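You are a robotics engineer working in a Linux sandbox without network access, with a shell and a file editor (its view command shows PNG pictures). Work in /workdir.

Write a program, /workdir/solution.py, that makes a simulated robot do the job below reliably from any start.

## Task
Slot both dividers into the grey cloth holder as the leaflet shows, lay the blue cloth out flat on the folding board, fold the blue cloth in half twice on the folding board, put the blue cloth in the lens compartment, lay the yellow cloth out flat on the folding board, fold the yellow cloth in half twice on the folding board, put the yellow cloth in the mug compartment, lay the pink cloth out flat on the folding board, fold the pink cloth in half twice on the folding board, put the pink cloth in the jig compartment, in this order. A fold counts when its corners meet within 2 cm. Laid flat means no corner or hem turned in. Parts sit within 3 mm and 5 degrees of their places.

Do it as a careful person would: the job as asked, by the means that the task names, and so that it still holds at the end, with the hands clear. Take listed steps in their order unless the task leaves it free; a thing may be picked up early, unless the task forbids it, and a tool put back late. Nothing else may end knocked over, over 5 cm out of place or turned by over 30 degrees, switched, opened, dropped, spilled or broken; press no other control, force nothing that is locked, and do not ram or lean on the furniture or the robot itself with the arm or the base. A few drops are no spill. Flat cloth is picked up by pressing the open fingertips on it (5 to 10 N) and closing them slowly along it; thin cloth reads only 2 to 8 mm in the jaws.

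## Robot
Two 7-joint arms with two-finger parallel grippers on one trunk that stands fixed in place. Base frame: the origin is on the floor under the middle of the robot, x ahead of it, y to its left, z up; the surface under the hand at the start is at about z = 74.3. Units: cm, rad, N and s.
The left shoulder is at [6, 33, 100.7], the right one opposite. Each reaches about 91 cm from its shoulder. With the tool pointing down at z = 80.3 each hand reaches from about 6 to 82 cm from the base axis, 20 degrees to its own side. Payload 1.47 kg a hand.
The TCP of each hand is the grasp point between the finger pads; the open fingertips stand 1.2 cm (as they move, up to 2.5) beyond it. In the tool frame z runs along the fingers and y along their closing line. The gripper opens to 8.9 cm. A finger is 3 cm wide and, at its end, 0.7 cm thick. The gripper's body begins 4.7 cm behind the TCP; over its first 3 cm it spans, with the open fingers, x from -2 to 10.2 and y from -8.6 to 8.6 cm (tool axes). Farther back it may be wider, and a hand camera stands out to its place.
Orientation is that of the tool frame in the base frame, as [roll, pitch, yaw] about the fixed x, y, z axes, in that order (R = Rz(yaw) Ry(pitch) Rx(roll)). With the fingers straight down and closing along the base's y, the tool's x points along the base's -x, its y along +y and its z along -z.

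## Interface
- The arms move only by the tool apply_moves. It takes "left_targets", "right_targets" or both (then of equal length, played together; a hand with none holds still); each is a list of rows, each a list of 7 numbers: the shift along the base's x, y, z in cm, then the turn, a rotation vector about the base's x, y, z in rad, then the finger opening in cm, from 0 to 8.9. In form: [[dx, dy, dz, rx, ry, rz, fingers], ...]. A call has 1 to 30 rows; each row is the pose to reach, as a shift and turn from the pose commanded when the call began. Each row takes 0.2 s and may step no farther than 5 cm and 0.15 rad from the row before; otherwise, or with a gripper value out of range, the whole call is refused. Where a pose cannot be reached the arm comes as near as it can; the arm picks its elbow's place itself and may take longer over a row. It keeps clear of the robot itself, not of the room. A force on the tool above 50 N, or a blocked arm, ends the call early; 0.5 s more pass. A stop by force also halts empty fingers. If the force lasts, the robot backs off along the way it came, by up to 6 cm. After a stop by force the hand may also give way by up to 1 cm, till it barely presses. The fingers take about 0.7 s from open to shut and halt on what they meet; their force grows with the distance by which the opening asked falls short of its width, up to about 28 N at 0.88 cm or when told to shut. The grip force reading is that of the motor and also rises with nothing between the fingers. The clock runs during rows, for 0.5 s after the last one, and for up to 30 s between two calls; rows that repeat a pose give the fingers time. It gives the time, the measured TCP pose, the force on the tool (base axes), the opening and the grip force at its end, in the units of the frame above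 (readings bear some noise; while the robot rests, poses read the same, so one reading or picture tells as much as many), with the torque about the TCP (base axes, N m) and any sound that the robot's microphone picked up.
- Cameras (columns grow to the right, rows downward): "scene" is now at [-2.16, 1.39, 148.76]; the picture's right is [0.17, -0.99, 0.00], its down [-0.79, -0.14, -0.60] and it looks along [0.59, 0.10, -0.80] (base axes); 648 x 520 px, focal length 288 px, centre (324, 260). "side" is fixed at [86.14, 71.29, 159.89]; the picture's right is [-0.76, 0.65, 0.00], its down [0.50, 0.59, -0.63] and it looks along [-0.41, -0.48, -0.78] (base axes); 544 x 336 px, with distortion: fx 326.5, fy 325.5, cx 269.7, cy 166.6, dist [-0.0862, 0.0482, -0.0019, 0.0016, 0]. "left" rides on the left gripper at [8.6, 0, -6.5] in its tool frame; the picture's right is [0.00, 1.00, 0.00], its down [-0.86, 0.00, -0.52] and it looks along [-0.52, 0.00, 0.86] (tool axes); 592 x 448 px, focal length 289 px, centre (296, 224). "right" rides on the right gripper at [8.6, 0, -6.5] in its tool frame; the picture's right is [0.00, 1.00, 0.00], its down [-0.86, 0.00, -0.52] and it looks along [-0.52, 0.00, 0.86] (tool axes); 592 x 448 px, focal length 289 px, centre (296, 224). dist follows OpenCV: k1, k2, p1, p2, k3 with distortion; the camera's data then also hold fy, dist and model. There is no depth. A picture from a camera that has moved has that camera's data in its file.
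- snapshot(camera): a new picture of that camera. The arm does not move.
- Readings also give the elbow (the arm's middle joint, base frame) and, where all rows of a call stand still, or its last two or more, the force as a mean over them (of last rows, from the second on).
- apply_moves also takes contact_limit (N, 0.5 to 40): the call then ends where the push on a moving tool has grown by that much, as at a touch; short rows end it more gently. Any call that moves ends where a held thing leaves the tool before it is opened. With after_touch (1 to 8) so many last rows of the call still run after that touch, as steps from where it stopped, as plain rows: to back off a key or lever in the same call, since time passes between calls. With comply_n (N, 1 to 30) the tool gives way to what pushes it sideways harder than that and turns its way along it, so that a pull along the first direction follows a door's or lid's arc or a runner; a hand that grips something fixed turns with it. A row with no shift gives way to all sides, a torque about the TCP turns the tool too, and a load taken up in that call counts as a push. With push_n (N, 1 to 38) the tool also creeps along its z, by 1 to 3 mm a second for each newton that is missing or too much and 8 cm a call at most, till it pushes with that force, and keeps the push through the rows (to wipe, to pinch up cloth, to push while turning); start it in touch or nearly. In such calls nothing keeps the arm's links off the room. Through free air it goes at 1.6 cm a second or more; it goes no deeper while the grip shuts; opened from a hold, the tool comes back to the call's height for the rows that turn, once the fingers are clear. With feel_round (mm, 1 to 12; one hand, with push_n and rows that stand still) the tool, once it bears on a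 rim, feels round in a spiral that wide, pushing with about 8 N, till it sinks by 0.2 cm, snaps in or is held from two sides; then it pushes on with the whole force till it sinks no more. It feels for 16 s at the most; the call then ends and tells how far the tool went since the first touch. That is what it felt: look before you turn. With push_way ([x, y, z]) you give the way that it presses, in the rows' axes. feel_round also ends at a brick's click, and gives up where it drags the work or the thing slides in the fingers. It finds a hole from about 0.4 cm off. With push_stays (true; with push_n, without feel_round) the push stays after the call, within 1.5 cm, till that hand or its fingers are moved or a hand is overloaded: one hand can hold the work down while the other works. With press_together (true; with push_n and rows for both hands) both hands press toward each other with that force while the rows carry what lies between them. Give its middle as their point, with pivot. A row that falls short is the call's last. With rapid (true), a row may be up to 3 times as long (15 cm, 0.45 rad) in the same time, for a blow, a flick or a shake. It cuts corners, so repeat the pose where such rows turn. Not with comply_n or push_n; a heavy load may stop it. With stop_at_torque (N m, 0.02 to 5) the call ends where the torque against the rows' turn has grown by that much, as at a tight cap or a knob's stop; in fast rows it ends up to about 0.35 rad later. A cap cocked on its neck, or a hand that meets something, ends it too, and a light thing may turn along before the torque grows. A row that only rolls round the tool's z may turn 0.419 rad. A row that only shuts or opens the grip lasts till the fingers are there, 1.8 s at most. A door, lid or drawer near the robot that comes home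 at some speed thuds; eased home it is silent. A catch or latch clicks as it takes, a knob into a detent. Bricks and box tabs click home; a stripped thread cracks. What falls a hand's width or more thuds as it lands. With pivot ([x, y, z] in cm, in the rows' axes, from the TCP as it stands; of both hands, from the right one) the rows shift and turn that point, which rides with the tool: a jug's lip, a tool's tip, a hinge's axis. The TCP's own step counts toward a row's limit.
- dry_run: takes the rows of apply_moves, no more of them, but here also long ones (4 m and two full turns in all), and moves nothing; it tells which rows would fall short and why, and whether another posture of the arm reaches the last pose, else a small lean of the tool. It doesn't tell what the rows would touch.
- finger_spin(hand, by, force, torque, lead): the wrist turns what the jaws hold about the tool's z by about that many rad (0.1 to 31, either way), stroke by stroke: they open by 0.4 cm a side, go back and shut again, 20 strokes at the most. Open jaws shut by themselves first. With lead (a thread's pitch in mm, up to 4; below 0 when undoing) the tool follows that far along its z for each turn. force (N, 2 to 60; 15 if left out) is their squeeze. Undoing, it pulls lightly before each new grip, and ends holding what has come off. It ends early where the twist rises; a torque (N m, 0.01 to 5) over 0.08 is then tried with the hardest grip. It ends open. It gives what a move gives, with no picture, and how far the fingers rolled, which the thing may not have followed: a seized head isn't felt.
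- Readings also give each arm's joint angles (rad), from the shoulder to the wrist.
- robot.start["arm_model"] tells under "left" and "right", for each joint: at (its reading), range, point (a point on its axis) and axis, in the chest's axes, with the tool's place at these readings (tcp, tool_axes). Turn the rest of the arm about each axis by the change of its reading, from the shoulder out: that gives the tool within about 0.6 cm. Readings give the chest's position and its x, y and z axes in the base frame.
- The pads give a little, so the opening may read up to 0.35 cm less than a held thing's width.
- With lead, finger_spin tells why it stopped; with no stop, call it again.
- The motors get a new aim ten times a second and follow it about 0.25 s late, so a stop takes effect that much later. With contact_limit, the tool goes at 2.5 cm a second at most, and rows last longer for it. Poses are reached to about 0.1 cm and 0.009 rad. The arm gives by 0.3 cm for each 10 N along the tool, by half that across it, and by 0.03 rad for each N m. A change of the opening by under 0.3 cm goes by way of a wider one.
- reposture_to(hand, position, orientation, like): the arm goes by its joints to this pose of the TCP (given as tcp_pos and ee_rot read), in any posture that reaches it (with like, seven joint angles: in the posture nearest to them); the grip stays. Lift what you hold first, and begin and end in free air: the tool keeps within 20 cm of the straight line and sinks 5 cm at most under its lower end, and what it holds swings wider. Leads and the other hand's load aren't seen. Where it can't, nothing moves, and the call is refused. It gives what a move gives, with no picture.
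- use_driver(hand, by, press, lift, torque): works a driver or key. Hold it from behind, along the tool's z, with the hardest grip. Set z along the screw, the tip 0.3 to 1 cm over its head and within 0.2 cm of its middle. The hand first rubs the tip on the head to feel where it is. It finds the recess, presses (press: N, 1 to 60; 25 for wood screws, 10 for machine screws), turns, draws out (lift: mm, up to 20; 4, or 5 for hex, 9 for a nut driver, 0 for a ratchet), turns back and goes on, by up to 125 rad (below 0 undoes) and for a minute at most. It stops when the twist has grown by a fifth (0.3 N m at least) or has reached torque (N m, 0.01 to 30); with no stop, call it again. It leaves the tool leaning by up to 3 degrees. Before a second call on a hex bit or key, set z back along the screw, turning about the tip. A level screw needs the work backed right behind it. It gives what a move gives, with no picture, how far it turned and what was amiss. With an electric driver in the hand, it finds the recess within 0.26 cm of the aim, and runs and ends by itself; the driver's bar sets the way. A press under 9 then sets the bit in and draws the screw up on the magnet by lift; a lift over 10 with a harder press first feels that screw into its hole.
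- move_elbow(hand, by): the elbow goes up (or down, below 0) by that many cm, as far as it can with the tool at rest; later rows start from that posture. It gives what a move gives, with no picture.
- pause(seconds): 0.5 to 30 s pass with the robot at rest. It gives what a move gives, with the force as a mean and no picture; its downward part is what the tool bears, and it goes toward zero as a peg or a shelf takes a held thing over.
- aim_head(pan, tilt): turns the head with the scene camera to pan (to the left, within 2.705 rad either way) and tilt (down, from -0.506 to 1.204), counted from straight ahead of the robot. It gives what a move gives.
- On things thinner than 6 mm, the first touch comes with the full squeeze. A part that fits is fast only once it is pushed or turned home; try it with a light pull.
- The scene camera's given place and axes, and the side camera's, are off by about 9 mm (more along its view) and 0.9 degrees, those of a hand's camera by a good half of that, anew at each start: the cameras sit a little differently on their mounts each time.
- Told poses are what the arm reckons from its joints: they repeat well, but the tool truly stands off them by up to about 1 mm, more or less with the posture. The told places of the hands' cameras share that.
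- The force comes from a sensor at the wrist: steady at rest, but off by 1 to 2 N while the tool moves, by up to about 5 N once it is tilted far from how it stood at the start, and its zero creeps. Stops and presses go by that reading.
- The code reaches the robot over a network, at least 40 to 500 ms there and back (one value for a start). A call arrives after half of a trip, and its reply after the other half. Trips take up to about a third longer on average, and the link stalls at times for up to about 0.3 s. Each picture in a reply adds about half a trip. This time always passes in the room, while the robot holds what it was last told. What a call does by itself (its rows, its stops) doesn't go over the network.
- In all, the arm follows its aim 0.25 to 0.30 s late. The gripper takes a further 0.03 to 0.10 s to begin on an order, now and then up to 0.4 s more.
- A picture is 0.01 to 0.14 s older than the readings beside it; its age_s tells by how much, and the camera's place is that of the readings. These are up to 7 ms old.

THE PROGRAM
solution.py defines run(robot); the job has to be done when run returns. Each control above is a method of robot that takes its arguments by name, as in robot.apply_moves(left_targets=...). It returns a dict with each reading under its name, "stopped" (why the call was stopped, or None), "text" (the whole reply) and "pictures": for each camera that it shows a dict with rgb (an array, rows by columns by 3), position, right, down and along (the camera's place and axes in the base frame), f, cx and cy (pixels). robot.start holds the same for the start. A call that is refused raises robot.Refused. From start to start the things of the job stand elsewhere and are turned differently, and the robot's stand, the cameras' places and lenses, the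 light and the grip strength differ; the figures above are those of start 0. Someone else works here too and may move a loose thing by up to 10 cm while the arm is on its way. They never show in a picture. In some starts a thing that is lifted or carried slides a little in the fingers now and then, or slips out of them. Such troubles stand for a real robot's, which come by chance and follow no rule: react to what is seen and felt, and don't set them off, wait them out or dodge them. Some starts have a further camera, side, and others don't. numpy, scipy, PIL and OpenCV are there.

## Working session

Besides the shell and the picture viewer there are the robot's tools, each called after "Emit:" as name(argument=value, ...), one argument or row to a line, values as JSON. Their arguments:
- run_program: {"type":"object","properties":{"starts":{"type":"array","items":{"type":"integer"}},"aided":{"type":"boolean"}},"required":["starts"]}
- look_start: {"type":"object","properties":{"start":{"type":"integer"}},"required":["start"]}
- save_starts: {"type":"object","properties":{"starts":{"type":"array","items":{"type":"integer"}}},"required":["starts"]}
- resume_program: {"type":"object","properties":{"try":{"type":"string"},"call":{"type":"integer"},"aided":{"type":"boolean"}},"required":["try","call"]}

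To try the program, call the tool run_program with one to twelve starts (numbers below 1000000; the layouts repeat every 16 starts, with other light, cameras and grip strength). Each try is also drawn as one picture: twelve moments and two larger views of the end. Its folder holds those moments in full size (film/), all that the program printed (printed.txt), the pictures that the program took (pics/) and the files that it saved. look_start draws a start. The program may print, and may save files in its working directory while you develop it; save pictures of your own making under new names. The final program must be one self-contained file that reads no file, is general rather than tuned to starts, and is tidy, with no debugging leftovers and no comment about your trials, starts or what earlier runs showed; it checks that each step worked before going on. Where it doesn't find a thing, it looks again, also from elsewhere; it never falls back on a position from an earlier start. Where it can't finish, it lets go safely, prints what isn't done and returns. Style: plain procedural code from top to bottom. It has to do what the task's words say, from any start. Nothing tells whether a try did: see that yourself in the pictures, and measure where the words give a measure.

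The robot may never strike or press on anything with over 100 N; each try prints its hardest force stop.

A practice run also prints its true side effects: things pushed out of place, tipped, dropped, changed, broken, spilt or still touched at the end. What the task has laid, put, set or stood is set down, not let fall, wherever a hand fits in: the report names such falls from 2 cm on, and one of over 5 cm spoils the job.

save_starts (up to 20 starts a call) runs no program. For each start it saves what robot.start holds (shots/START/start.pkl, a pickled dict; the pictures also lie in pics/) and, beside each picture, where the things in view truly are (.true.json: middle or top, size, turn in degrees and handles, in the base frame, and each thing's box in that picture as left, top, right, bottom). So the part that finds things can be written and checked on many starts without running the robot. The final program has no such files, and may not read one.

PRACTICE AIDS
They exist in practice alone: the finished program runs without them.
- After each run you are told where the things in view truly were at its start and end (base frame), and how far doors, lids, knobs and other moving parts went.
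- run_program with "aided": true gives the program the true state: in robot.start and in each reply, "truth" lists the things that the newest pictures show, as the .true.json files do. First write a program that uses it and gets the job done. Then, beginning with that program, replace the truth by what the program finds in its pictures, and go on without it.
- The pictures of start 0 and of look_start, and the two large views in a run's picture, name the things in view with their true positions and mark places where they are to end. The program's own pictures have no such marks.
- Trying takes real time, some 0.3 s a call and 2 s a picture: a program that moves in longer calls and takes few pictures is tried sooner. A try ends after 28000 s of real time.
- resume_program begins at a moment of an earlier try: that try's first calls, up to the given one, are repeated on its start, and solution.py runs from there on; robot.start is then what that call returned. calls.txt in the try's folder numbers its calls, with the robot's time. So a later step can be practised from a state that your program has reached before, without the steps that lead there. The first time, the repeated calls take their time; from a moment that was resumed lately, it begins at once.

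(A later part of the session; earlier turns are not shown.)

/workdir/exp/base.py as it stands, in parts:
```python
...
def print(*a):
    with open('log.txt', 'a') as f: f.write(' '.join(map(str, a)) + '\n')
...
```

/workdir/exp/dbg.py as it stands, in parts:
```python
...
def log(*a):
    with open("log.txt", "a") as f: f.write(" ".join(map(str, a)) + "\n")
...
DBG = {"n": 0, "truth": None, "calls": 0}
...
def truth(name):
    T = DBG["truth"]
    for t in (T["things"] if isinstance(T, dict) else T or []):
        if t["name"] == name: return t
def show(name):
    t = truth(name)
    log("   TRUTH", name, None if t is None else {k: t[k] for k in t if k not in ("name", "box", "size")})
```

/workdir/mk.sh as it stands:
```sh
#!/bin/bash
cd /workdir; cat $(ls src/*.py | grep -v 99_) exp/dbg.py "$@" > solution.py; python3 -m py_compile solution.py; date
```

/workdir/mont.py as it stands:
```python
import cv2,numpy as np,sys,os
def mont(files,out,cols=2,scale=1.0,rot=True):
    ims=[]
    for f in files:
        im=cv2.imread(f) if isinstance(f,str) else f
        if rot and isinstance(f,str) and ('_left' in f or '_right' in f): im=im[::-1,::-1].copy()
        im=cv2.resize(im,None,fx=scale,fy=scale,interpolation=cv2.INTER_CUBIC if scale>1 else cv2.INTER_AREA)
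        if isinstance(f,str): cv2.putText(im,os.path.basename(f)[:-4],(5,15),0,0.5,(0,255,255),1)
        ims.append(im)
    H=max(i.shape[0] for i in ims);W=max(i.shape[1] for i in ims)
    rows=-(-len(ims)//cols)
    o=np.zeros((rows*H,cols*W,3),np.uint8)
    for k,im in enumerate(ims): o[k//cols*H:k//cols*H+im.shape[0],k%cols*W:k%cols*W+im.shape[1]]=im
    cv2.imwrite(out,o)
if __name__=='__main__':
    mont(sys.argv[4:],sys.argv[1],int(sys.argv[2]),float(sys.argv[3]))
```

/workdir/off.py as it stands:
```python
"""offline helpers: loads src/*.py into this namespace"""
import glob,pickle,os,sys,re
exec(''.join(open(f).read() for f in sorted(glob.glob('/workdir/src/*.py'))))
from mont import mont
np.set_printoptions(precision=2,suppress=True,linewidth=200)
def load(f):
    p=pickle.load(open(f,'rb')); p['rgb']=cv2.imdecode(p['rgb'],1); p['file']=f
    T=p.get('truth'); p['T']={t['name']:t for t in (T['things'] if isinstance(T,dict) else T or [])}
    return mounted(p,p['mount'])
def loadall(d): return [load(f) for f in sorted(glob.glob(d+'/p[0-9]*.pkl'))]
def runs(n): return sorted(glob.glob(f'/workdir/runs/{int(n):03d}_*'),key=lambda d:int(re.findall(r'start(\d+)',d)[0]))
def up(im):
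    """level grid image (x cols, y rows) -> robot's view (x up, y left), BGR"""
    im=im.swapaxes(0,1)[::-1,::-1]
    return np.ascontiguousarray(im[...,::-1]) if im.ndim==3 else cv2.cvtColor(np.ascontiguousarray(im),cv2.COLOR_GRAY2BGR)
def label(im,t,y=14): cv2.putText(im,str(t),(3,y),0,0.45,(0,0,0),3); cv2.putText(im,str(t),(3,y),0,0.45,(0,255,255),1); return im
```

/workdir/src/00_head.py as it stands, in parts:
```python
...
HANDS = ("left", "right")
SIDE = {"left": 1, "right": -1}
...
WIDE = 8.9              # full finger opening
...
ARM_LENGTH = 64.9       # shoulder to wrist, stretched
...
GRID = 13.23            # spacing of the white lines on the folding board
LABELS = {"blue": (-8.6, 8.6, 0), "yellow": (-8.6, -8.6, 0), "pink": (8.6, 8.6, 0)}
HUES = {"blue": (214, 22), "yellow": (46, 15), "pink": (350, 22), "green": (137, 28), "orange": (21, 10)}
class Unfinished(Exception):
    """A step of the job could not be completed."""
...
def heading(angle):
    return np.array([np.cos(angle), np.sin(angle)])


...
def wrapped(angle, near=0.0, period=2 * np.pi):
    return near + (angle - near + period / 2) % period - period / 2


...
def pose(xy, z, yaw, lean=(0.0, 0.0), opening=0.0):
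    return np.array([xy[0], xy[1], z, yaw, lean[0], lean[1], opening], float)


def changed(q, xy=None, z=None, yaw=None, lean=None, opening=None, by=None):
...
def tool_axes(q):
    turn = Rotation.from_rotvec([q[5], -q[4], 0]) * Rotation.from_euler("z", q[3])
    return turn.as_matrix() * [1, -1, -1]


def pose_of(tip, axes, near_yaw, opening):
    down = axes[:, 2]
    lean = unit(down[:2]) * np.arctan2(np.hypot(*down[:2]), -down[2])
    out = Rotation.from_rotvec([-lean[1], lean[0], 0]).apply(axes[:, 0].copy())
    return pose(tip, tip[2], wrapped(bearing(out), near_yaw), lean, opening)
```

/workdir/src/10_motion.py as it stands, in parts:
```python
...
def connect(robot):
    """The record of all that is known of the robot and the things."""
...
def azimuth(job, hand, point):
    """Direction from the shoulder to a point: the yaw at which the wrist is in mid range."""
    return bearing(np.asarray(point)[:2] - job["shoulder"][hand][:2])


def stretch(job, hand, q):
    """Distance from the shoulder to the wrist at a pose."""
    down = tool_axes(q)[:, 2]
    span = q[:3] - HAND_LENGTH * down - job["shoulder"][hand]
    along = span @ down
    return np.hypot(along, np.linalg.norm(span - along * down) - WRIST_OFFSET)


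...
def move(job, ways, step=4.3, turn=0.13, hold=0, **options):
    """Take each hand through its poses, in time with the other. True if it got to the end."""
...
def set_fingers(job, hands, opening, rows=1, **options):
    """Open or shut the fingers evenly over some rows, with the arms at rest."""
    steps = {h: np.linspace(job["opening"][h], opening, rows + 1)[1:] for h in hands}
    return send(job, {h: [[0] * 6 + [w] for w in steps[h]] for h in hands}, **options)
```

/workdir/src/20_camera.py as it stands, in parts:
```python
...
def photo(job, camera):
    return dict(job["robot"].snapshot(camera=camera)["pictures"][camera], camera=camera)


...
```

View /workdir/view/a.png

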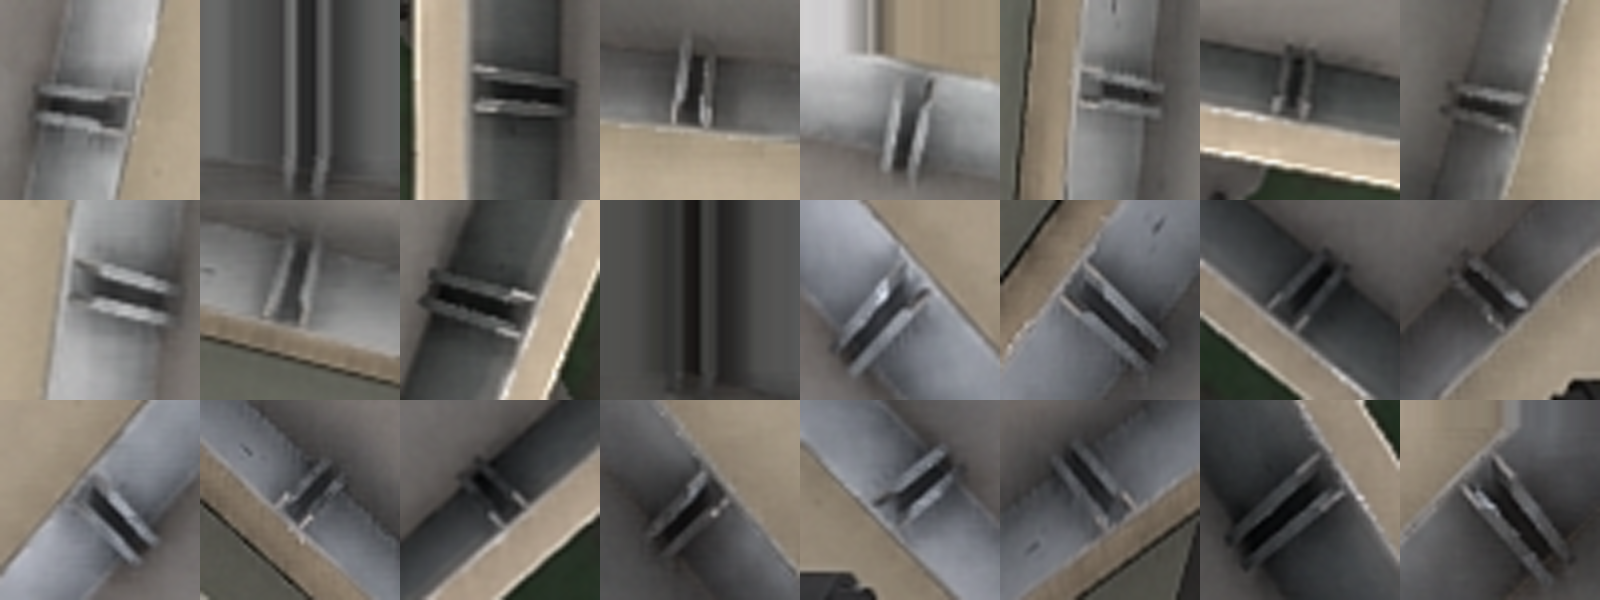

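```bash
cd /workdir && python3 - <<'E'
import re
s=open('src/00_head.py').read()
s=s.replace("LABELS = {","DIVIDER = np.array([33.8, 0.4, 4.5])\nLABELS = {")
open('src/00_head.py','w').write(s)
E
cat > src/40_dividers.py <<'E'
# ---------------------------------------------------------------- dividers

def edge_grip(top, yaw, offset, lean, pitch=0.0):
    """The pose that holds an upright divider by its top edge, some way back from its middle."""
    along = np.append(heading(yaw), 0)
    axes = Rotation.from_rotvec(pitch * along).as_matrix() @ tool_axes(pose(top, 0, yaw, lean * along))
    return pose_of(top[:3] - offset * along - [0, 0, 2.6 - lean], axes, yaw, 0)


def plan_divider(job, frame, seat):
    """Hand, grip and seated pose for a divider, with the hand as upright as its reach allows."""
    def comfortable(hand, q):
        return 18 < stretch(job, hand, q) < ARM_LENGTH - 1.2 and abs(q[3] - azimuth(job, hand, q)) < 2.5

    def yaws(hand, place):
        ahead = azimuth(job, hand, place)
        return sorted((wrapped(place[3] + flip, ahead) for flip in (0, np.pi)), key=lambda yaw: abs(yaw - ahead))

    holds = itertools.product(HANDS, (3.5, 5, 6.5, 8, 9.5), np.arange(0, 0.61, 0.1), np.arange(-8, 9) * 0.03)
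    for hand, offset, lean, pitch in sorted(holds, key=lambda h: SIDE[h[0]] + h[1] / 6 + 2 * h[2] + 14 * abs(h[3])):
        for yaw, seat_yaw in itertools.product(yaws(hand, frame), yaws(hand, seat)):
            grip, seated = edge_grip(frame, yaw, offset, lean, pitch), edge_grip(seat, seat_yaw, offset, lean)
            if comfortable(hand, grip) and comfortable(hand, seated):
                return hand, grip, seated
    raise Unfinished("it stands out of reach")


E
cat > t1.py <<'E'
from off import *
import json,time
for n in range(16):
    T={t['name']:t for t in json.load(open(f'shots/{n}/pics/000_scene.true.json'))['things']}
    b=np.array(T['folding board']['top']); job={'shoulder':{'left':np.array([6,33,100.7]),'right':np.array([6,-33,100.7])}}
    o=[n,b[:2]]
    for c,y in (('green',np.pi/2),('orange',0)):
        t=T[c+' divider']; f=np.array([*t['centre'][:2],t['foot_top_z'][1],np.radians(t['yaw'])])
        t0=time.time();h,g,s=plan_divider(job,f,np.array([*b+[2.5,-37,4.6],y]))
        o+=[h,round(np.linalg.norm(g[:2]-f[:2]),1),g[3:6],round(s[3],2),round(time.time()-t0,1)]
    print(*o)
E
python3 t1.py
cat > exp/e5.py <<'E'
def run(robot):
    job = connect(robot); DBG["truth"] = robot.start["truth"]; DBG["joints"] = 1
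    b = np.array(truth("folding board")["top"]); H = b + [2.5, -37, 0.1]
    rng = np.random.default_rng(int(robot.start["pictures"]["scene"]["rgb"].sum()))
    park = {h: pose(b[:2] + [-5, 32 * SIDE[h]], 102, SIDE[h] * 1.0, opening=WIDE) for h in HANDS}
    park["right"] = pose(H[:2] + [-17.15, 6], 90, 0)
    move(job, park)
    move(job, {"right": changed(park["right"], z=80.6)})
    move(job, {"right": changed(park["right"], z=78)}, step=0.1, contact_limit=2)
    move(job, {"right": changed(park["right"], z=95)})
    for c, y in (("green", np.pi / 2), ("orange", 0)):
        DBG["tag"] = "x"; photo(job, "scene")
        n = c + " divider"; t = truth(n); show(n)
        f = np.array([*t["centre"][:2], t["foot_top_z"][1], np.radians(t["yaw"])])
        h, g, s = plan_divider(job, f, np.array([*H + [0, 0, 4.5], y]))
        move(job, {h: [changed(g, by=(-4, 0, 12), opening=2.4), changed(g, by=(0, 0, 4.5), opening=2.4)]}, hold=1)
        DBG["tag"] = "pre"; photo(job, h)
        move(job, {h: changed(g, opening=2.4)}, step=1.5); show(n)
        set_fingers(job, [h], 0, 3); show(n)
        move(job, {h: changed(g, by=(0, 0, 3))}, step=0.7); show(n)
        move(job, {h: [changed(g, by=(-1, 0, 8)), changed(g, by=(-14, -10, 10)), changed(s, by=(0, 0, 10))]}, step=3); show(n)
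        DBG["tag"] = "held"; photo(job, h); photo(job, "scene")
        off = rng.uniform(-0.3, 0.3, 2); log("OFFSET", off)
        move(job, {h: changed(s, by=(*off, 6))}, hold=2); show(n)
        for z in (5.5, 5.2, 4.9, 4.6, 4.3, 4.0, 3.5):
            move(job, {h: changed(s, by=(*off, z))}, hold=2); show(n)
        move(job, {h: [changed(s, by=(*off, 7)), changed(s, by=(0, 0, 7))]}, hold=2); show(n)
        move(job, {h: changed(s, by=(0, 0, -0.5))}, step=0.3, contact_limit=6); show(n)
        set_fingers(job, [h], 2.4); show(n)
        move(job, {h: changed(job["pose"][h], by=(0, 0, 12))}); show(n)
E
./mk.sh exp/e5.py
```

```text
0 [50.  13.5] right 3.5 [1.57 0.   0.4 ] 1.57 0.0 right 8.0 [1.57 0.   0.6 ] 0.0 0.1
1 [50.  -1.5] right 3.5 [1.57 0.   0.  ] -1.57 0.0 right 3.5 [1.62 0.07 0.6 ] 0.0 0.2
2 [ 40.  -21.5] right 3.5 [1.57 0.   0.  ] -1.57 0.0 right 3.5 [1.57 0.   0.  ] 0.0 0.0
3 [50.  13.5] right 3.5 [1.57 0.   0.4 ] 1.57 0.0 right 8.0 [1.57 0.   0.6 ] 0.0 0.1
4 [45.  -6.5] right 3.5 [1.57 0.   0.  ] -1.57 0.0 right 3.5 [1.57 0.   0.  ] 0.0 0.0
5 [45.   3.5] right 3.5 [1.57 0.   0.  ] -1.57 0.0 right 3.5 [1.57 0.   0.  ] 0.0 0.0
6 [50.   3.5] right 3.5 [1.57 0.   0.  ] -1.57 0.0 right 3.5 [1.57 0.   0.4 ] 0.0 0.0
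7 [45.  -1.5] right 3.5 [1.57 0.   0.  ] -1.57 0.0 right 3.5 [1.57 0.   0.  ] 0.0 0.0
8 [45.   3.5] right 3.5 [1.57 0.   0.  ] -1.57 0.0 right 3.5 [1.57 0.   0.  ] 0.0 0.0
9 [45.   3.5] right 3.5 [1.57 0.   0.  ] -1.57 0.0 right 3.5 [1.57 0.   0.  ] 0.0 0.0
10 [45.   3.5] right 3.5 [1.57 0.   0.  ] -1.57 0.0 right 3.5 [1.55 0.   0.1 ] 0.0 0.0
11 [45.   3.5] right 3.5 [1.57 0.   0.  ] -1.57 0.0 right 3.5 [1.57 0.   0.  ] 0.0 0.0
12 [50.  13.5] right 3.5 [1.57 0.   0.4 ] 1.57 0.0 right 8.0 [1.57 0.   0.6 ] 0.0 0.1
13 [ 40.  -31.5] right 3.5 [1.57 0.   0.  ] -1.57 0.0 right 3.5 [1.57 0.   0.  ] 0.0 0.0
14 [50.   8.5] right 3.5 [1.57 0.   0.2 ] 1.57 0.0 right 3.5 [1.57 0.   0.6 ] 0.0 0.0
15 [55.   3.5] right 3.5 [1.57 0.   0.5 ] -1.57 0.0 right 3.5 [1.62 0.13 0.6 ] 0.0 0.3
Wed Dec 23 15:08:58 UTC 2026
```

Emit:
run_program(
  starts=[16,17,18,19,21,22,23,26,29,30,31,47],
  aided=true,
)

```text
start 16: the program ran to its end; ended at 80 s after 47 calls; force stops 0; side effects: none; picture: runs/010_start16/film.png
truly, at the start (base frame, cm): green divider middle [69.0, 13.5, 76.6], turned -90.0 degrees; orange divider middle [73.0, 13.5, 76.6], turned -90.0 degrees; blue cloth middle [42.8, 45.5, 75.4], its own corners [[47.9, 37.5, 75.8], [54.5, 53.0, 74.2], [35.3, 55.5, 74.1], [33.3, 38.0, 74.4]], 47% lying open; folding board top [50.0, 13.5, 74.3], turned 90.0 degrees; lens compartment top [43.9, -14.9, 74.4], turned 90.0 degrees; yellow cloth middle [54.8, 43.5, 75.5], its own corners [[49.5, 34.4, 74.1], [58.7, 34.6, 74.1], [60.0, 50.8, 74.1], [49.6, 49.2, 74.1]], 31% lying open; mug compartment top [43.9, -32.1, 74.4], turned 90.0 degrees; pink cloth middle [71.1, 47.4, 75.2], its own corners [[81.6, 38.5, 74.7], [78.9, 58.6, 74.1], [64.4,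 56.0, 74.1], [61.1, 38.3, 74.1]], 51% lying open; jig compartment top [61.1, -14.9, 74.4], turned 90.0 degrees
truly, at the end (base frame, cm): green divider middle [52.5, -23.5, 78.9], turned -90.0 degrees; orange divider middle [52.5, -23.4, 79.1], turned -180.0 degrees; blue cloth middle [42.8, 45.5, 75.4], its own corners [[47.9, 37.5, 75.8], [54.5, 53.0, 74.2], [35.3, 55.5, 74.1], [33.3, 38.0, 74.4]], 47% lying open; folding board top [50.0, 13.5, 74.3], turned 90.0 degrees; lens compartment top [43.9, -14.9, 74.4], turned 90.0 degrees; yellow cloth middle [54.8, 43.5, 75.5], its own corners [[49.5, 34.4, 74.1], [58.7, 34.6, 74.1], [60.0, 50.8, 74.1], [49.6, 49.2, 74.1]], 31% lying open; mug compartment top [43.9, -32.1, 74.4], turned 90.0 degrees; pink cloth middle [71.1, 47.4, 75.2], its own corners [[81.6, 38.5, 74.7], [78.9, 58.6, 74.1], [64.4, 56.0, 74.1], [61.1, 38.3, 74.1]], 51% lying open; jig compartment top [61.1, -14.9, 74.4], turned 90.0 degrees

start 17: the program ran to its end; ended at 103 s after 48 calls; force stops 0; side effects: none; picture: runs/010_start17/film.png
truly, at the start (base frame, cm): green divider middle [69.0, -1.5, 76.6], turned -90.0 degrees; orange divider middle [77.2, 0.7, 76.2], turned -89.0 degrees; blue cloth middle [42.3, 26.6, 75.4], its own corners [[49.4, 18.3, 74.1], [53.6, 33.0, 77.0], [33.2, 36.2, 74.1], [31.7, 15.2, 74.2]], 53% lying open; folding board top [50.0, -1.5, 74.3], turned 90.0 degrees; lens compartment top [43.9, -29.9, 74.4], turned 90.0 degrees; yellow cloth middle [54.8, 28.6, 75.5], its own corners [[49.1, 19.6, 74.1], [58.7, 19.6, 74.1], [60.0, 35.8, 74.1], [49.7, 34.2, 74.1]], 31% lying open; mug compartment top [43.9, -47.1, 74.4], turned 90.0 degrees; pink cloth middle [73.4, 33.4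, 74.1], its own corners [[85.0, 18.2, 74.1], [88.5, 44.0, 74.2], [62.5, 47.7, 74.1], [59.8, 22.5, 76.7]], 100% lying open; jig compartment top [61.1, -29.9, 74.4], turned 90.0 degrees
truly, at the end (base frame, cm): green divider middle [52.5, -38.5, 76.7], turned 90.0 degrees; orange divider middle [52.6, -38.6, 79.5], turned -180.0 degrees; blue cloth middle [42.3, 26.6, 75.4], its own corners [[49.4, 18.3, 74.1], [53.6, 33.0, 77.0], [33.2, 36.2, 74.1], [31.7, 15.2, 74.2]], 53% lying open; folding board top [50.0, -1.5, 74.3], turned 90.0 degrees; lens compartment top [43.9, -29.9, 74.4], turned 90.0 degrees; yellow cloth middle [54.8, 28.6, 75.5], its own corners [[49.1, 19.6, 74.1], [58.7, 19.6, 74.1], [60.0, 35.8, 74.1], [49.7, 34.2, 74.1]], 31% lying open; mug compartment top [43.9, -47.1, 74.4], turned 90.0 degrees; pink cloth middle [73.4, 33.4, 74.1], its own corners [[85.0, 18.2, 74.1], [88.5, 44.0, 74.2], [62.5, 47.7, 74.1], [59.8, 22.5, 76.7]], 100% lying open; jig compartment top [61.1, -29.9, 74.4], turned 90.0 degrees

start 18: the program ran to its end; ended at 92 s after 48 calls; force stops 0; side effects: none; picture: runs/010_start18/film.png
truly, at the start (base frame, cm): green divider middle [59.0, -21.5, 76.6], turned -90.0 degrees; orange divider middle [63.0, -21.5, 76.6], turned -90.0 degrees; blue cloth middle [33.2, 11.3, 75.5], its own corners [[40.1, 2.6, 77.0], [45.5, 19.4, 74.2], [25.6, 20.7, 74.1], [27.1, 0.9, 74.3]], 44% lying open; folding board top [40.0, -21.5, 74.3], turned 90.0 degrees; lens compartment top [33.9, -49.9, 74.4], turned 90.0 degrees; yellow cloth middle [44.8, 8.5, 75.5], its own corners [[39.1, -0.5, 74.1], [48.6, -0.4, 74.1], [50.0, 15.8, 74.1], [39.6, 14.2, 74.1]], 31% lying open; mug compartment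 top [33.9, -67.1, 74.4], turned 90.0 degrees; pink cloth middle [63.1, 11.6, 74.2], its own corners [[75.2, -3.1, 74.1], [77.8, 22.6, 74.2], [51.7, 25.6, 74.1], [49.7, 0.0, 76.1]], 100% lying open; jig compartment top [51.1, -49.9, 74.4], turned 90.0 degrees
truly, at the end (base frame, cm): green divider middle [42.5, -58.4, 76.6], turned 90.0 degrees; orange divider middle [42.5, -58.4, 76.6], turned -180.0 degrees; blue cloth middle [33.2, 11.3, 75.5], its own corners [[40.1, 2.6, 77.0], [45.5, 19.4, 74.2], [25.6, 20.7, 74.1], [27.1, 0.9, 74.3]], 44% lying open; folding board top [40.0, -21.5, 74.3], turned 90.0 degrees; lens compartment top [33.9, -49.9, 74.4], turned 90.0 degrees; yellow cloth middle [44.8, 8.5, 75.5], its own corners [[39.1, -0.5, 74.1], [48.6, -0.4, 74.1], [50.0, 15.8, 74.1], [39.6, 14.2, 74.1]], 31% lying open; mug compartment top [33.9, -67.1, 74.4], turned 90.0 degrees; pink cloth middle [63.1, 11.6, 74.2], its own corners [[75.2, -3.1, 74.1], [77.8, 22.6, 74.2], [51.7, 25.6, 74.1], [49.7, 0.0, 76.1]], 100% lying open; jig compartment top [51.1, -49.9, 74.4], turned 90.0 degrees

start 19: the program ran to its end; ended at 78 s after 47 calls; force stops 0; side effects: none; picture: runs/010_start19/film.png
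truly, at the start (base frame, cm): green divider middle [69.0, 13.5, 76.6], turned -90.0 degrees; orange divider middle [73.0, 13.5, 76.6], turned -90.0 degrees; blue cloth middle [42.8, 45.9, 75.4], its own corners [[47.7, 38.7, 76.7], [53.7, 54.8, 75.2], [37.6, 56.3, 75.1], [38.0, 34.4, 74.3]], 50% lying open; folding board top [50.0, 13.5, 74.3], turned 90.0 degrees; lens compartment top [43.9, -14.9, 74.4], turned 90.0 degrees; yellow cloth middle [54.8, 43.5, 75.5], its own corners [[49.6, 34.4, 74.1], [58.7, 34.6, 74.1], [60.0, 50.8, 74.1], [49.6, 49.2, 74.1]], 31% lying open; mug compartment top [43.9, -32.1, 74.4], turned 90.0 degrees; pink cloth middle [70.2, 43.5, 75.2], its own corners [[80.6, 34.5, 74.7], [76.8, 54.3, 74.1], [62.3, 52.9, 74.1], [60.2, 34.3, 74.1]], 51% lying open; jig compartment top [61.1, -14.9, 74.4], turned 90.0 degrees
truly, at the end (base frame, cm): green divider middle [52.6, -23.5, 78.9], turned -90.0 degrees; orange divider middle [52.6, -23.6, 78.9], turned 180.0 degrees; blue cloth middle [42.8, 45.9, 75.4], its own corners [[47.7, 38.7, 76.7], [53.7, 54.8, 75.2], [37.6, 56.3, 75.1], [38.0, 34.4, 74.3]], 50% lying open; folding board top [50.0, 13.5, 74.3], turned 90.0 degrees; lens compartment top [43.9, -14.9, 74.4], turned 90.0 degrees; yellow cloth middle [54.8, 43.5, 75.5], its own corners [[49.6, 34.4, 74.1], [58.7, 34.6, 74.1], [60.0, 50.8, 74.1], [49.6, 49.2, 74.1]], 31% lying open; mug compartment top [43.9, -32.1, 74.4], turned 90.0 degrees; pink cloth middle [70.2, 43.5, 75.2], its own corners [[80.6, 34.5, 74.7], [76.8, 54.3, 74.1], [62.3, 52.9, 74.1], [60.2, 34.3, 74.1]], 51% lying open; jig compartment top [61.1, -14.9, 74.4], turned 90.0 degrees

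start 21: the program ran to its end; ended at 98 s after 48 calls; force stops 0; side effects: none; picture: runs/010_start21/film.png
truly, at the start (base frame, cm): green divider middle [64.0, 3.5, 76.6], turned -90.0 degrees; orange divider middle [68.0, 3.5, 76.6], turned -90.0 degrees; blue cloth middle [35.7, 30.4, 75.4], its own corners [[42.7, 25.4, 74.1], [43.9, 39.6, 76.7], [27.9, 39.2, 74.1], [29.2, 20.8, 74.1]], 44% lying open; folding board top [45.0, 3.5, 74.3], turned 90.0 degrees; lens compartment top [38.9, -24.9, 74.4], turned 90.0 degrees; yellow cloth middle [49.8, 33.5, 75.5], its own corners [[44.1, 24.6, 74.1], [53.7, 24.6, 74.1], [55.0, 40.8, 74.1], [44.6, 39.2, 74.1]], 31% lying open; mug compartment top [38.9, -42.1, 74.4], turned 90.0 degrees; pink cloth middle [65.0, 32.4, 75.5], its own corners [[60.4, 24.3, 74.1], [67.0, 21.6, 74.2], [68.9, 42.8, 74.3], [59.6, 39.9, 74.1]], 32% lying open; jig compartment top [56.1, -24.9, 74.4], turned 90.0 degrees
truly, at the end (base frame, cm): green divider middle [47.5, -33.5, 78.9], turned 90.0 degrees; orange divider middle [47.4, -33.4, 79.1], turned -180.0 degrees; blue cloth middle [35.7, 30.4, 75.4], its own corners [[42.7, 25.4, 74.1], [43.9, 39.6, 76.7], [27.9, 39.2, 74.1], [29.2, 20.8, 74.1]], 44% lying open; folding board top [45.0, 3.5, 74.3], turned 90.0 degrees; lens compartment top [38.9, -24.9, 74.4], turned 90.0 degrees; yellow cloth middle [49.8, 33.5, 75.5], its own corners [[44.1, 24.6, 74.1], [53.7, 24.6, 74.1], [55.0, 40.8, 74.1], [44.6, 39.2, 74.1]], 31% lying open; mug compartment top [38.9, -42.1, 74.4], turned 90.0 degrees; pink cloth middle [65.0, 32.4, 75.5], its own corners [[60.4, 24.3, 74.1], [67.0, 21.6, 74.2], [68.9, 42.8, 74.3], [59.6, 39.9, 74.1]], 32% lying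 open; jig compartment top [56.1, -24.9, 74.4], turned 90.0 degrees

start 22: the program ran to its end; ended at 102 s after 47 calls; force stops 0; side effects: none; picture: runs/010_start22/film.png
truly, at the start (base frame, cm): green divider middle [69.0, 3.5, 76.6], turned -90.0 degrees; orange divider middle [73.0, 3.5, 76.6], turned -90.0 degrees; blue cloth middle [42.0, 37.3, 75.3], its own corners [[48.7, 29.6, 74.1], [53.2, 46.7, 74.4], [34.3, 47.1, 76.3], [33.0, 29.3, 74.4]], 50% lying open; folding board top [50.0, 3.5, 74.3], turned 90.0 degrees; lens compartment top [43.9, -24.9, 74.4], turned 90.0 degrees; yellow cloth middle [54.8, 33.5, 75.5], its own corners [[49.1, 24.6, 74.1], [58.7, 24.6, 74.1], [60.0, 40.8, 74.1], [49.6, 39.2, 74.1]], 31% lying open; mug compartment top [43.9, -42.1, 74.4], turned 90.0 degrees; pink cloth middle [73.8, 37.7, 75.2], its own corners [[82.4, 28.5, 74.1], [82.1, 48.1, 74.1], [66.2, 46.8, 74.1], [63.6, 29.1, 74.1]], 50% lying open; jig compartment top [61.1, -24.9, 74.4], turned 90.0 degrees
truly, at the end (base frame, cm): green divider middle [52.4, -33.9, 78.9], turned 90.0 degrees; orange divider middle [52.5, -33.7, 79.6], turned -179.0 degrees; blue cloth middle [42.0, 37.3, 75.3], its own corners [[48.7, 29.6, 74.1], [53.2, 46.7, 74.4], [34.3, 47.1, 76.3], [33.0, 29.3, 74.4]], 50% lying open; folding board top [50.0, 3.5, 74.3], turned 90.0 degrees; lens compartment top [43.9, -24.9, 74.4], turned 90.0 degrees; yellow cloth middle [54.8, 33.5, 75.5], its own corners [[49.1, 24.6, 74.1], [58.7, 24.6, 74.1], [60.0, 40.8, 74.1], [49.6, 39.2, 74.1]], 31% lying open; mug compartment top [43.9, -42.1, 74.4], turned 90.0 degrees; pink cloth middle [73.8, 37.7, 75.2], its own corners [[82.4, 28.5, 74.1],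 [82.1, 48.1, 74.1], [66.2, 46.8, 74.1], [63.6, 29.1, 74.1]], 50% lying open; jig compartment top [61.1, -24.9, 74.4], turned 90.0 degrees

start 23: the program ran to its end; ended at 88 s after 48 calls; force stops 0; side effects: none; picture: runs/010_start23/film.png
truly, at the start (base frame, cm): green divider middle [64.0, -1.5, 76.6], turned -90.0 degrees; orange divider middle [68.0, -1.5, 76.6], turned -90.0 degrees; blue cloth middle [37.6, 30.0, 75.6], its own corners [[44.1, 23.2, 76.3], [49.0, 38.5, 75.2], [30.2, 40.3, 75.3], [29.0, 19.4, 74.8]], 44% lying open; folding board top [45.0, -1.5, 74.3], turned 90.0 degrees; lens compartment top [38.9, -29.9, 74.4], turned 90.0 degrees; yellow cloth middle [49.8, 28.5, 75.5], its own corners [[44.1, 19.5, 74.1], [53.7, 19.6, 74.1], [55.0, 35.8, 74.1], [44.6, 34.2, 74.1]], 31% lying open; mug compartment top [38.9, -47.1, 74.4], turned 90.0 degrees; pink cloth middle [67.1, 31.9, 75.2], its own corners [[75.2, 23.7, 74.6], [74.8, 41.8, 74.1], [57.6, 40.5, 74.1], [57.9, 22.5, 74.1]], 47% lying open; jig compartment top [56.1, -29.9, 74.4], turned 90.0 degrees; leaflet middle [81.4, 4.8, 87.3], turned -89.0 degrees
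truly, at the end (base frame, cm): green divider middle [47.5, -38.6, 76.6], turned 90.0 degrees; orange divider middle [47.6, -38.5, 76.6], turned -180.0 degrees; blue cloth middle [37.6, 30.0, 75.6], its own corners [[44.1, 23.2, 76.3], [49.0, 38.5, 75.2], [30.2, 40.3, 75.3], [29.0, 19.4, 74.8]], 44% lying open; folding board top [45.0, -1.5, 74.3], turned 90.0 degrees; lens compartment top [38.9, -29.9, 74.4], turned 90.0 degrees; yellow cloth middle [49.8, 28.5, 75.5], its own corners [[44.1, 19.5, 74.1], [53.7, 19.6, 74.1], [55.0, 35.8, 74.1], [44.6, 34.2, 74.1]], 31% lying open; mug compartment top [38.9, -47.1, 74.4], turned 90.0 degrees; pink cloth middle [67.1, 31.9, 75.2], its own corners [[75.2, 23.7, 74.6], [74.8, 41.8, 74.1], [57.6, 40.5, 74.1], [57.9, 22.5, 74.1]], 47% lying open; jig compartment top [56.1, -29.9, 74.4], turned 90.0 degrees

start 26: the program ran to its end; ended at 82 s after 47 calls; force stops 0; side effects: none; picture: runs/010_start26/film.png
truly, at the start (base frame, cm): green divider middle [64.0, 3.5, 76.6], turned -90.0 degrees; orange divider middle [70.3, 3.2, 76.2], turned -91.0 degrees; blue cloth middle [38.0, 36.1, 75.3], its own corners [[45.8, 27.2, 76.0], [50.5, 44.4, 74.7], [31.5, 46.6, 74.1], [31.0, 23.9, 74.8]], 52% lying open; folding board top [45.0, 3.5, 74.3], turned 90.0 degrees; lens compartment top [38.9, -24.9, 74.4], turned 90.0 degrees; yellow cloth middle [49.8, 33.5, 75.5], its own corners [[44.0, 24.5, 74.1], [53.7, 24.6, 74.1], [55.0, 40.8, 74.1], [44.6, 39.2, 74.1]], 31% lying open; mug compartment top [38.9, -42.1, 74.4], turned 90.0 degrees; pink cloth middle [65.1, 35.2, 75.3], its own corners [[73.9, 25.0, 74.1], [73.3, 45.8, 74.1], [57.2, 44.5, 74.1], [55.6, 27.6, 74.1]], 50% lying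 open; jig compartment top [56.1, -24.9, 74.4], turned 90.0 degrees; leaflet middle [82.4, 2.2, 87.3], turned -89.0 degrees
truly, at the end (base frame, cm): green divider middle [47.3, -33.7, 78.9], turned 89.0 degrees; orange divider middle [47.4, -33.5, 79.6], turned -180.0 degrees; blue cloth middle [38.0, 36.1, 75.3], its own corners [[45.8, 27.2, 76.0], [50.5, 44.4, 74.7], [31.5, 46.6, 74.1], [31.0, 23.9, 74.8]], 52% lying open; folding board top [45.0, 3.5, 74.3], turned 90.0 degrees; lens compartment top [38.9, -24.9, 74.4], turned 90.0 degrees; yellow cloth middle [49.8, 33.5, 75.5], its own corners [[44.0, 24.5, 74.1], [53.7, 24.6, 74.1], [55.0, 40.8, 74.1], [44.6, 39.2, 74.1]], 31% lying open; mug compartment top [38.9, -42.1, 74.4], turned 90.0 degrees; pink cloth middle [65.1, 35.2, 75.3], its own corners [[73.9, 25.0, 74.1], [73.3, 45.8, 74.1], [57.2, 44.5, 74.1], [55.6, 27.6, 74.1]], 50% lying open; jig compartment top [56.1, -24.9, 74.4], turned 90.0 degrees

start 29: the program ran to its end; ended at 87 s after 48 calls; force stops 0; side effects: none; picture: runs/010_start29/film.png
truly, at the start (base frame, cm): green divider middle [59.0, -31.5, 76.6], turned -90.0 degrees; orange divider middle [63.0, -31.5, 76.6], turned -90.0 degrees; blue cloth middle [34.0, 3.1, 75.6], its own corners [[41.7, -4.7, 76.8], [45.8, 12.1, 74.1], [25.0, 10.7, 75.1], [26.9, -10.1, 74.3]], 52% lying open; folding board top [40.0, -31.5, 74.3], turned 90.0 degrees; lens compartment top [33.9, -59.9, 74.4], turned 90.0 degrees; yellow cloth middle [44.8, -1.5, 75.5], its own corners [[39.0, -10.4, 74.1], [48.7, -10.4, 74.1], [50.0, 5.8, 74.1], [39.6, 4.2, 74.1]], 31% lying open; mug compartment top [33.9, -77.1, 74.4], turned 90.0 degrees; pink cloth middle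 [60.9, 2.4, 75.3], its own corners [[67.2, -5.4, 75.4], [72.3, 10.6, 74.1], [51.2, 9.8, 74.4], [50.9, -7.6, 74.1]], 48% lying open; jig compartment top [51.1, -59.9, 74.4], turned 90.0 degrees; leaflet middle [79.0, -22.8, 87.3], turned -83.0 degrees
truly, at the end (base frame, cm): green divider middle [42.5, -68.5, 76.6], turned 90.0 degrees; orange divider middle [42.5, -68.5, 76.6], turned 180.0 degrees; blue cloth middle [34.0, 3.1, 75.6], its own corners [[41.7, -4.7, 76.8], [45.8, 12.1, 74.1], [25.0, 10.7, 75.1], [26.9, -10.1, 74.3]], 52% lying open; folding board top [40.0, -31.5, 74.3], turned 90.0 degrees; lens compartment top [33.9, -59.9, 74.4], turned 90.0 degrees; yellow cloth middle [44.8, -1.5, 75.5], its own corners [[39.0, -10.4, 74.1], [48.7, -10.4, 74.1], [50.0, 5.8, 74.1], [39.6, 4.2, 74.1]], 31% lying open; mug compartment top [33.9, -77.1, 74.4], turned 90.0 degrees; pink cloth middle [60.9, 2.4, 75.3], its own corners [[67.2, -5.4, 75.4], [72.3, 10.6, 74.1], [51.2, 9.8, 74.4], [50.9, -7.6, 74.1]], 48% lying open; jig compartment top [51.1, -59.9, 74.4], turned 90.0 degrees

start 30: the program ran to its end; ended at 77 s after 46 calls; force stops 0; side effects: none; picture: runs/010_start30/film.png
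truly, at the start (base frame, cm): green divider middle [69.0, 8.5, 76.6], turned -90.0 degrees; orange divider middle [73.0, 8.5, 76.6], turned -90.0 degrees; blue cloth middle [44.8, 41.0, 75.8], its own corners [[53.0, 32.8, 74.2], [53.5, 50.0, 76.5], [38.2, 51.1, 74.1], [38.3, 29.9, 74.1]], 46% lying open; folding board top [50.0, 8.5, 74.3], turned 90.0 degrees; lens compartment top [43.9, -19.9, 74.4], turned 90.0 degrees; yellow cloth middle [54.8, 38.5, 75.5], its own corners [[49.7, 29.2, 74.1], [58.7, 29.6, 74.1], [60.0, 45.8, 74.1], [49.6, 44.2, 74.1]], 31% lying open; mug compartment top [43.9, -37.1, 74.4], turned 90.0 degrees; pink cloth middle [73.5, 41.4, 74.1], its own corners [[89.7, 31.4, 74.1], [83.7, 56.6, 74.2], [58.4, 50.8, 75.1], [63.9, 26.1, 74.2]], 100% lying open; jig compartment top [61.1, -19.9, 74.4], turned 90.0 degrees
truly, at the end (base frame, cm): green divider middle [52.4, -28.6, 76.6], turned -90.0 degrees; orange divider middle [52.2, -28.6, 78.9], turned -180.0 degrees; blue cloth middle [44.8, 41.0, 75.8], its own corners [[53.0, 32.8, 74.2], [53.5, 50.0, 76.5], [38.2, 51.1, 74.1], [38.3, 29.9, 74.1]], 46% lying open; folding board top [50.0, 8.5, 74.3], turned 90.0 degrees; lens compartment top [43.9, -19.9, 74.4], turned 90.0 degrees; yellow cloth middle [54.8, 38.5, 75.5], its own corners [[49.7, 29.2, 74.1], [58.7, 29.6, 74.1], [60.0, 45.8, 74.1], [49.6, 44.2, 74.1]], 31% lying open; mug compartment top [43.9, -37.1, 74.4], turned 90.0 degrees; pink cloth middle [73.5, 41.4, 74.1], its own corners [[89.7, 31.4, 74.1], [83.7, 56.6, 74.2], [58.4, 50.8, 75.1], [63.9, 26.1, 74.2]], 100% lying open; jig compartment top [61.1, -19.9, 74.4], turned 90.0 degrees

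start 31: the program ran to its end; ended at 92 s after 48 calls; force stops 0; side effects: none; picture: runs/010_start31/film.png
truly, at the start (base frame, cm): green divider middle [74.0, 2.9, 76.6], turned -90.0 degrees; orange divider middle [78.0, 3.5, 76.6], turned -90.0 degrees; blue cloth middle [50.0, 34.2, 76.0], its own corners [[56.5, 25.9, 74.1], [60.2, 42.3, 75.9], [43.0, 44.4, 76.2], [41.4, 22.9, 74.1]], 49% lying open; folding board top [55.0, 3.5, 74.3], turned 90.0 degrees; lens compartment top [48.9, -24.9, 74.4], turned 90.0 degrees; yellow cloth middle [59.8, 33.5, 75.5], its own corners [[54.3, 24.5, 74.1], [63.7, 24.6, 74.1], [65.0, 40.8, 74.1], [54.6, 39.2, 74.1]], 31% lying open; mug compartment top [48.9, -42.1, 74.4], turned 90.0 degrees; pink cloth middle [75.5, 34.7, 75.2], its own corners [[86.0, 25.6, 74.7], [84.2, 45.5, 74.1], [66.3, 43.2, 74.1], [67.4, 24.5, 74.1]], 51% lying open; jig compartment top [66.1, -24.9, 74.4], turned 90.0 degrees
truly, at the end (base frame, cm): green divider middle [57.5, -33.5, 78.9], turned 90.0 degrees; orange divider middle [57.6, -33.4, 79.0], turned -180.0 degrees; blue cloth middle [50.0, 34.2, 76.0], its own corners [[56.5, 25.9, 74.1], [60.2, 42.3, 75.9], [43.0, 44.4, 76.2], [41.4, 22.9, 74.1]], 49% lying open; folding board top [55.0, 3.5, 74.3], turned 90.0 degrees; lens compartment top [48.9, -24.9, 74.4], turned 90.0 degrees; yellow cloth middle [59.8, 33.5, 75.5], its own corners [[54.3, 24.5, 74.1], [63.7, 24.6, 74.1], [65.0, 40.8, 74.1], [54.6, 39.2, 74.1]], 31% lying open; mug compartment top [48.9, -42.1, 74.4], turned 90.0 degrees; pink cloth middle [75.5, 34.7, 75.2], its own corners [[86.0, 25.6, 74.7], [84.2, 45.5, 74.1], [66.3, 43.2, 74.1], [67.4, 24.5, 74.1]], 51% lying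 open; jig compartment top [66.1, -24.9, 74.4], turned 90.0 degrees

start 47: the program ran to its end; ended at 88 s after 48 calls; force stops 0; side effects: none; picture: runs/010_start47/film.png
truly, at the start (base frame, cm): green divider middle [74.0, 2.9, 76.6], turned -90.0 degrees; orange divider middle [78.0, 3.5, 76.6], turned -90.0 degrees; blue cloth middle [50.0, 34.2, 76.0], its own corners [[56.5, 25.9, 74.1], [60.2, 42.3, 75.9], [43.0, 44.4, 76.2], [41.4, 22.9, 74.1]], 49% lying open; folding board top [55.0, 3.5, 74.3], turned 90.0 degrees; lens compartment top [48.9, -24.9, 74.4], turned 90.0 degrees; yellow cloth middle [59.8, 33.5, 75.5], its own corners [[54.3, 24.5, 74.1], [63.7, 24.6, 74.1], [65.0, 40.8, 74.1], [54.6, 39.2, 74.1]], 31% lying open; mug compartment top [48.9, -42.1, 74.4], turned 90.0 degrees; pink cloth middle [75.5, 34.7, 75.2], its own corners [[86.0, 25.6, 74.7], [84.2, 45.5, 74.1], [66.3, 43.2, 74.1], [67.4, 24.5, 74.1]], 51% lying open; jig compartment top [66.1, -24.9, 74.4], turned 90.0 degrees
truly, at the end (base frame, cm): green divider middle [57.0, -33.7, 78.9], turned 88.0 degrees; orange divider middle [57.7, -33.5, 81.1], turned -180.0 degrees; blue cloth middle [50.0, 34.2, 76.0], its own corners [[56.5, 25.9, 74.1], [60.2, 42.3, 75.9], [43.0, 44.4, 76.2], [41.4, 22.9, 74.1]], 49% lying open; folding board top [55.0, 3.5, 74.3], turned 90.0 degrees; lens compartment top [48.9, -24.9, 74.4], turned 90.0 degrees; yellow cloth middle [59.8, 33.5, 75.5], its own corners [[54.3, 24.5, 74.1], [63.7, 24.6, 74.1], [65.0, 40.8, 74.1], [54.6, 39.2, 74.1]], 31% lying open; mug compartment top [48.9, -42.1, 74.4], turned 90.0 degrees; pink cloth middle [75.5, 34.7, 75.2], its own corners [[86.0, 25.6, 74.7],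 [84.2, 45.5, 74.1], [66.3, 43.2, 74.1], [67.4, 24.5, 74.1]], 51% lying open; jig compartment top [66.1, -24.9, 74.4], turned 90.0 degrees
```

```bash
cd /workdir; cat > t2.py <<'E'
import re,sys,glob
for s in sys.argv[1:]:
    print('==',s); o=''
    for l in open(f'runs/010_start{s}/log.txt'):
        if 'TRUTH' in l: o+=' '+re.sub(r"[{}':a-z_\[\]]|TRUTH",'',l).strip().replace('  ',' ')
        elif 'photo' in l: pass
        else: o+='\n'+re.sub(r" j=\[.*?\]|\[run\]| t=\S+|,",'',l).strip()[:170]
    print(o[:4200])
E
python3 t2.py 21 ; grep -h '!!' runs/010*/log.txt | sed 's/.*!!//' | cut -c1-150 | sort | uniq -c
```

```text
== 21

#1  | l [39.27 30.47 104.99 -1.07 -0.0 -0.0] F=[-0.2 0.3 -0.1] o=8.88 g=0.0 T=[-0.04 -0.04 0.0] | r [34.52 -16.51 99.0 1.57 -0.0 0.0] F=[0.6 -0.3 -0.1] o=4.41 g=0.1 T=[0.
#2  | l [40.02 35.49 101.98 1.0 -0.01 0.0] F=[-0.3 0.0 -0.4] o=8.88 g=0.0 T=[-0.02 -0.04 0.0] | r [30.43 -27.54 90.01 0.0 -0.0 -0.0] F=[0.0 -0.3 0.1] o=0.0 g=15.8 T=[0.03
#3  | r [30.27 -27.46 80.69 0.0 -0.0 0.0] F=[-0.1 0.1 0.4] o=0.0 g=15.4 T=[-0.01 -0.02 0.0]
#4  | r [30.35 -27.46 78.92 0.0 -0.0 0.0] F=[0.0 0.1 0.0] o=0.0 g=16.0 T=[-0.06 0.03 0.0] TOUCH
#5  | r [30.36 -27.55 94.97 -0.01 0.01 -0.01] F=[-0.2 0.5 -0.1] o=0.0 g=15.0 T=[-0.1 -0.04 -0.01] 64.0, 3.5, 76.6, -90.0, 0, 74.4, 78.9
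#7  | r [63.94 0.03 80.78 1.57 -0.01 -0.01] F=[0.5 -0.1 -0.3] o=2.4 g=0.0 T=[0.01 0.07 0.0]
#9  | r [64.13 -0.05 76.39 1.57 0.0 0.0] F=[-0.2 0.5 0.5] o=2.4 g=0.1 T=[-0.08 -0.04 0.0] 64.0, 3.5, 76.6, -90.0, 0, 74.4, 78.9
#10 [run>set_fingers] | r [64.06 -0.06 76.33 1.57 0.0 0.0] F=[-0.2 -0.1 0.3] o=0.39 g=18.9 T=[-0.12 0.01 -0.02] 64.0, 3.5, 76.7, -90.0, 0, 74.4, 78.9
#11  | r [63.99 0.05 79.28 1.57 0.0 0.0] F=[0.0 0.5 -1.1] o=0.39 g=18.8 T=[-0.12 -0.01 0.0] 63.9, 3.7, 79.6, -90.0, 0, 77.3, 81.9
#12  | r [49.06 -17.25 86.34 0.44 0.0 0.0] F=[-0.3 0.2 -0.8] o=0.39 g=18.9 T=[-0.05 -0.03 0.0]
#13  | r [47.55 -29.92 86.27 -1.57 -0.0 0.0] F=[0.4 0.5 -0.8] o=0.39 g=18.6 T=[-0.07 0.05 -0.01] 47.5, -33.5, 86.6, 90.0, 0, 84.3, 88.9
OFFSET [-0.19744215  0.27671887]
#16  | r [47.3 -29.79 82.32 -1.57 -0.0 -0.0] F=[0.2 0.2 -0.7] o=0.39 g=19.4 T=[-0.02 0.03 0.0] 47.3, -33.4, 82.6, 90.0, 0, 80.4, 84.9
#17  | r [47.24 -29.66 81.82 -1.58 0.0 -0.0] F=[-0.1 0.5 -0.6] o=0.39 g=19.1 T=[-0.06 -0.02 -0.01] 47.2, -33.2, 82.1, 90.0, 0, 79.8, 84.4
#18  | r [47.35 -29.77 81.49 -1.57 -0.0 -0.0] F=[-0.2 0.1 -1.0] o=0.39 g=19.1 T=[0.01 -0.04 0.0] 47.3, -33.3, 81.8, 90.0, 0, 79.5, 84.1
#19  | r [47.33 -29.69 81.17 -1.57 -0.0 0.0] F=[0.4 0.4 -0.7] o=0.39 g=19.3 T=[-0.04 0.05 0.01] 47.3, -33.3, 81.5, 90.0, 0, 79.2, 83.8
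#20  | r [47.31 -29.71 80.92 -1.57 -0.0 0.0] F=[-0.3 -0.3 -0.9] o=0.39 g=18.6 T=[0.05 -0.05 0.0] 47.3, -33.3, 81.2, 90.0, 0, 78.9, 83.5
#21  | r [47.34 -29.68 80.77 -1.57 0.01 0.0] F=[2.2 -0.2 2.0] o=0.39 g=18.9 T=[0.25 -0.03 0.1] 47.3, -33.3, 81.1, 90.0, 1, 78.7, 83.4
#22  | r [47.37 -29.78 80.3 -1.57 0.01 0.0] F=[3.0 -0.2 2.2] o=0.39 g=19.2 T=[0.31 -0.08 0.22] 47.4, -33.3, 80.5, 90.0, 2, 77.6, 83.4
#23  | r [47.38 -29.77 79.86 -1.57 0.01 0.0] F=[4.1 -1.2 3.5] o=0.39 g=18.7 T=[0.28 -0.09 0.24] 47.4, -33.3, 80.0, 90.0, 4, 76.5, 83.4
#24  | r [47.27 -29.99 83.05 -1.58 -0.01 -0.01] F=[0.1 0.1 -0.9] o=0.39 g=19.1 T=[-0.01 0.02 0.0] 47.2, -33.6, 83.2, 90.0, 3, 80.0, 86.4
#25  | r [47.41 -30.07 78.04 -1.58 -0.0 -0.01] F=[0.7 1.0 0.5] o=0.39 g=18.8 T=[-0.35 -0.03 -0.04] TOUCH 47.3, -33.5, 78.9, 90.0, 8, 74.4, 83.5
#26 [run>set_fingers] | r [47.38 -29.94 78.02 -1.58 -0.0 -0.0] F=[0.3 0.5 0.0] o=2.4 g=0.0 T=[-0.08 0.04 0.0] 47.3, -33.5, 78.9, 90.0, 8, 74.4, 83.5
#27  | r [47.46 -30.03 90.05 -1.57 -0.0 -0.0] F=[0.0 0.6 -0.4] o=2.4 g=0.0 T=[-0.1 -0.01 0.0] 47.3, -33.5, 78.9, 90.0, 8, 74.4, 83.5 68.0, 3.5, 76.6, -90.0, 0, 74.4, 78.9
#29  | r [67.95 -0.0 80.83 1.57 0.0 -0.0] F=[0.0 -0.2 0.4] o=2.4 g=0.0 T=[0.01 -0.02 0.0]
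#31  | r [68.04 0.05 76.2 1.57 0.0 -0.0] F=[-0.5 0.3 0.3] o=2.4 g=0.0 T=[-0.06 -0.08 0.01] 68.0, 3.5, 76.6, -90.0, 0, 74.4, 78.9
#32 [run>set_fingers] | r [68.08 0.01 76.23 1.57 0.0 -0.0] F=[0.0 0.4 0.1] o=0.39 g=19.2 T=[-0.05 0.0 0.03] 68.0, 3.5, 76.7, -90.0, 0, 74.4, 78.9
#33  | r [67.97 0.04 79.34 1.57 0.0 -0.0] F=[0.2 0.5 -1.0] o=0.39 g=19.2 T=[-0.11 0.03 -0.01] 67.9, 3.5, 79.8, -90.0, 0, 77.5, 82.0
#34  | r [44.01 -33.53 86.27 0.01 0.0 0.0] F=[0.3 0.1 -0.6] o=0.39 g=18.4 T=[-0.02 0.08 0.0] 47.5, -33.5, 86.7, -179.0, 0, 84.4, 89.0
OFFSET [0.21685417 0.05678335]
#37  | r [44.19 -33.39 82.29 -0.01 -0.0 0.0] F=[-0.6 0.8 -0.7] o=0.39 g=19.2 T=[-0.14 -0.07 0.01] 47.7, -33.4, 82.7, 180.0, 0, 80.3, 85.1
#38  | r [44.2 -33.43 81.85 0.0 0.0 -0.01] F=[-0.1 0.5 -1.0] o=0.39 g=18.9 T=[-0.09 0.0 0.01] 47.7, -33.4, 82.3, -180.0, 0, 80.0, 84.5
#39  | r [44.22 -33.54 81.46 0.0 0.0 0.0] F=[0.1 0.5 -0.8] o=0.39 g=19.0 T=[-0.09 0.02 0.0] 47.7, -33.5, 81.9, -180.0, 0, 79.6, 84.1
#40  | r [44.27 -3
```

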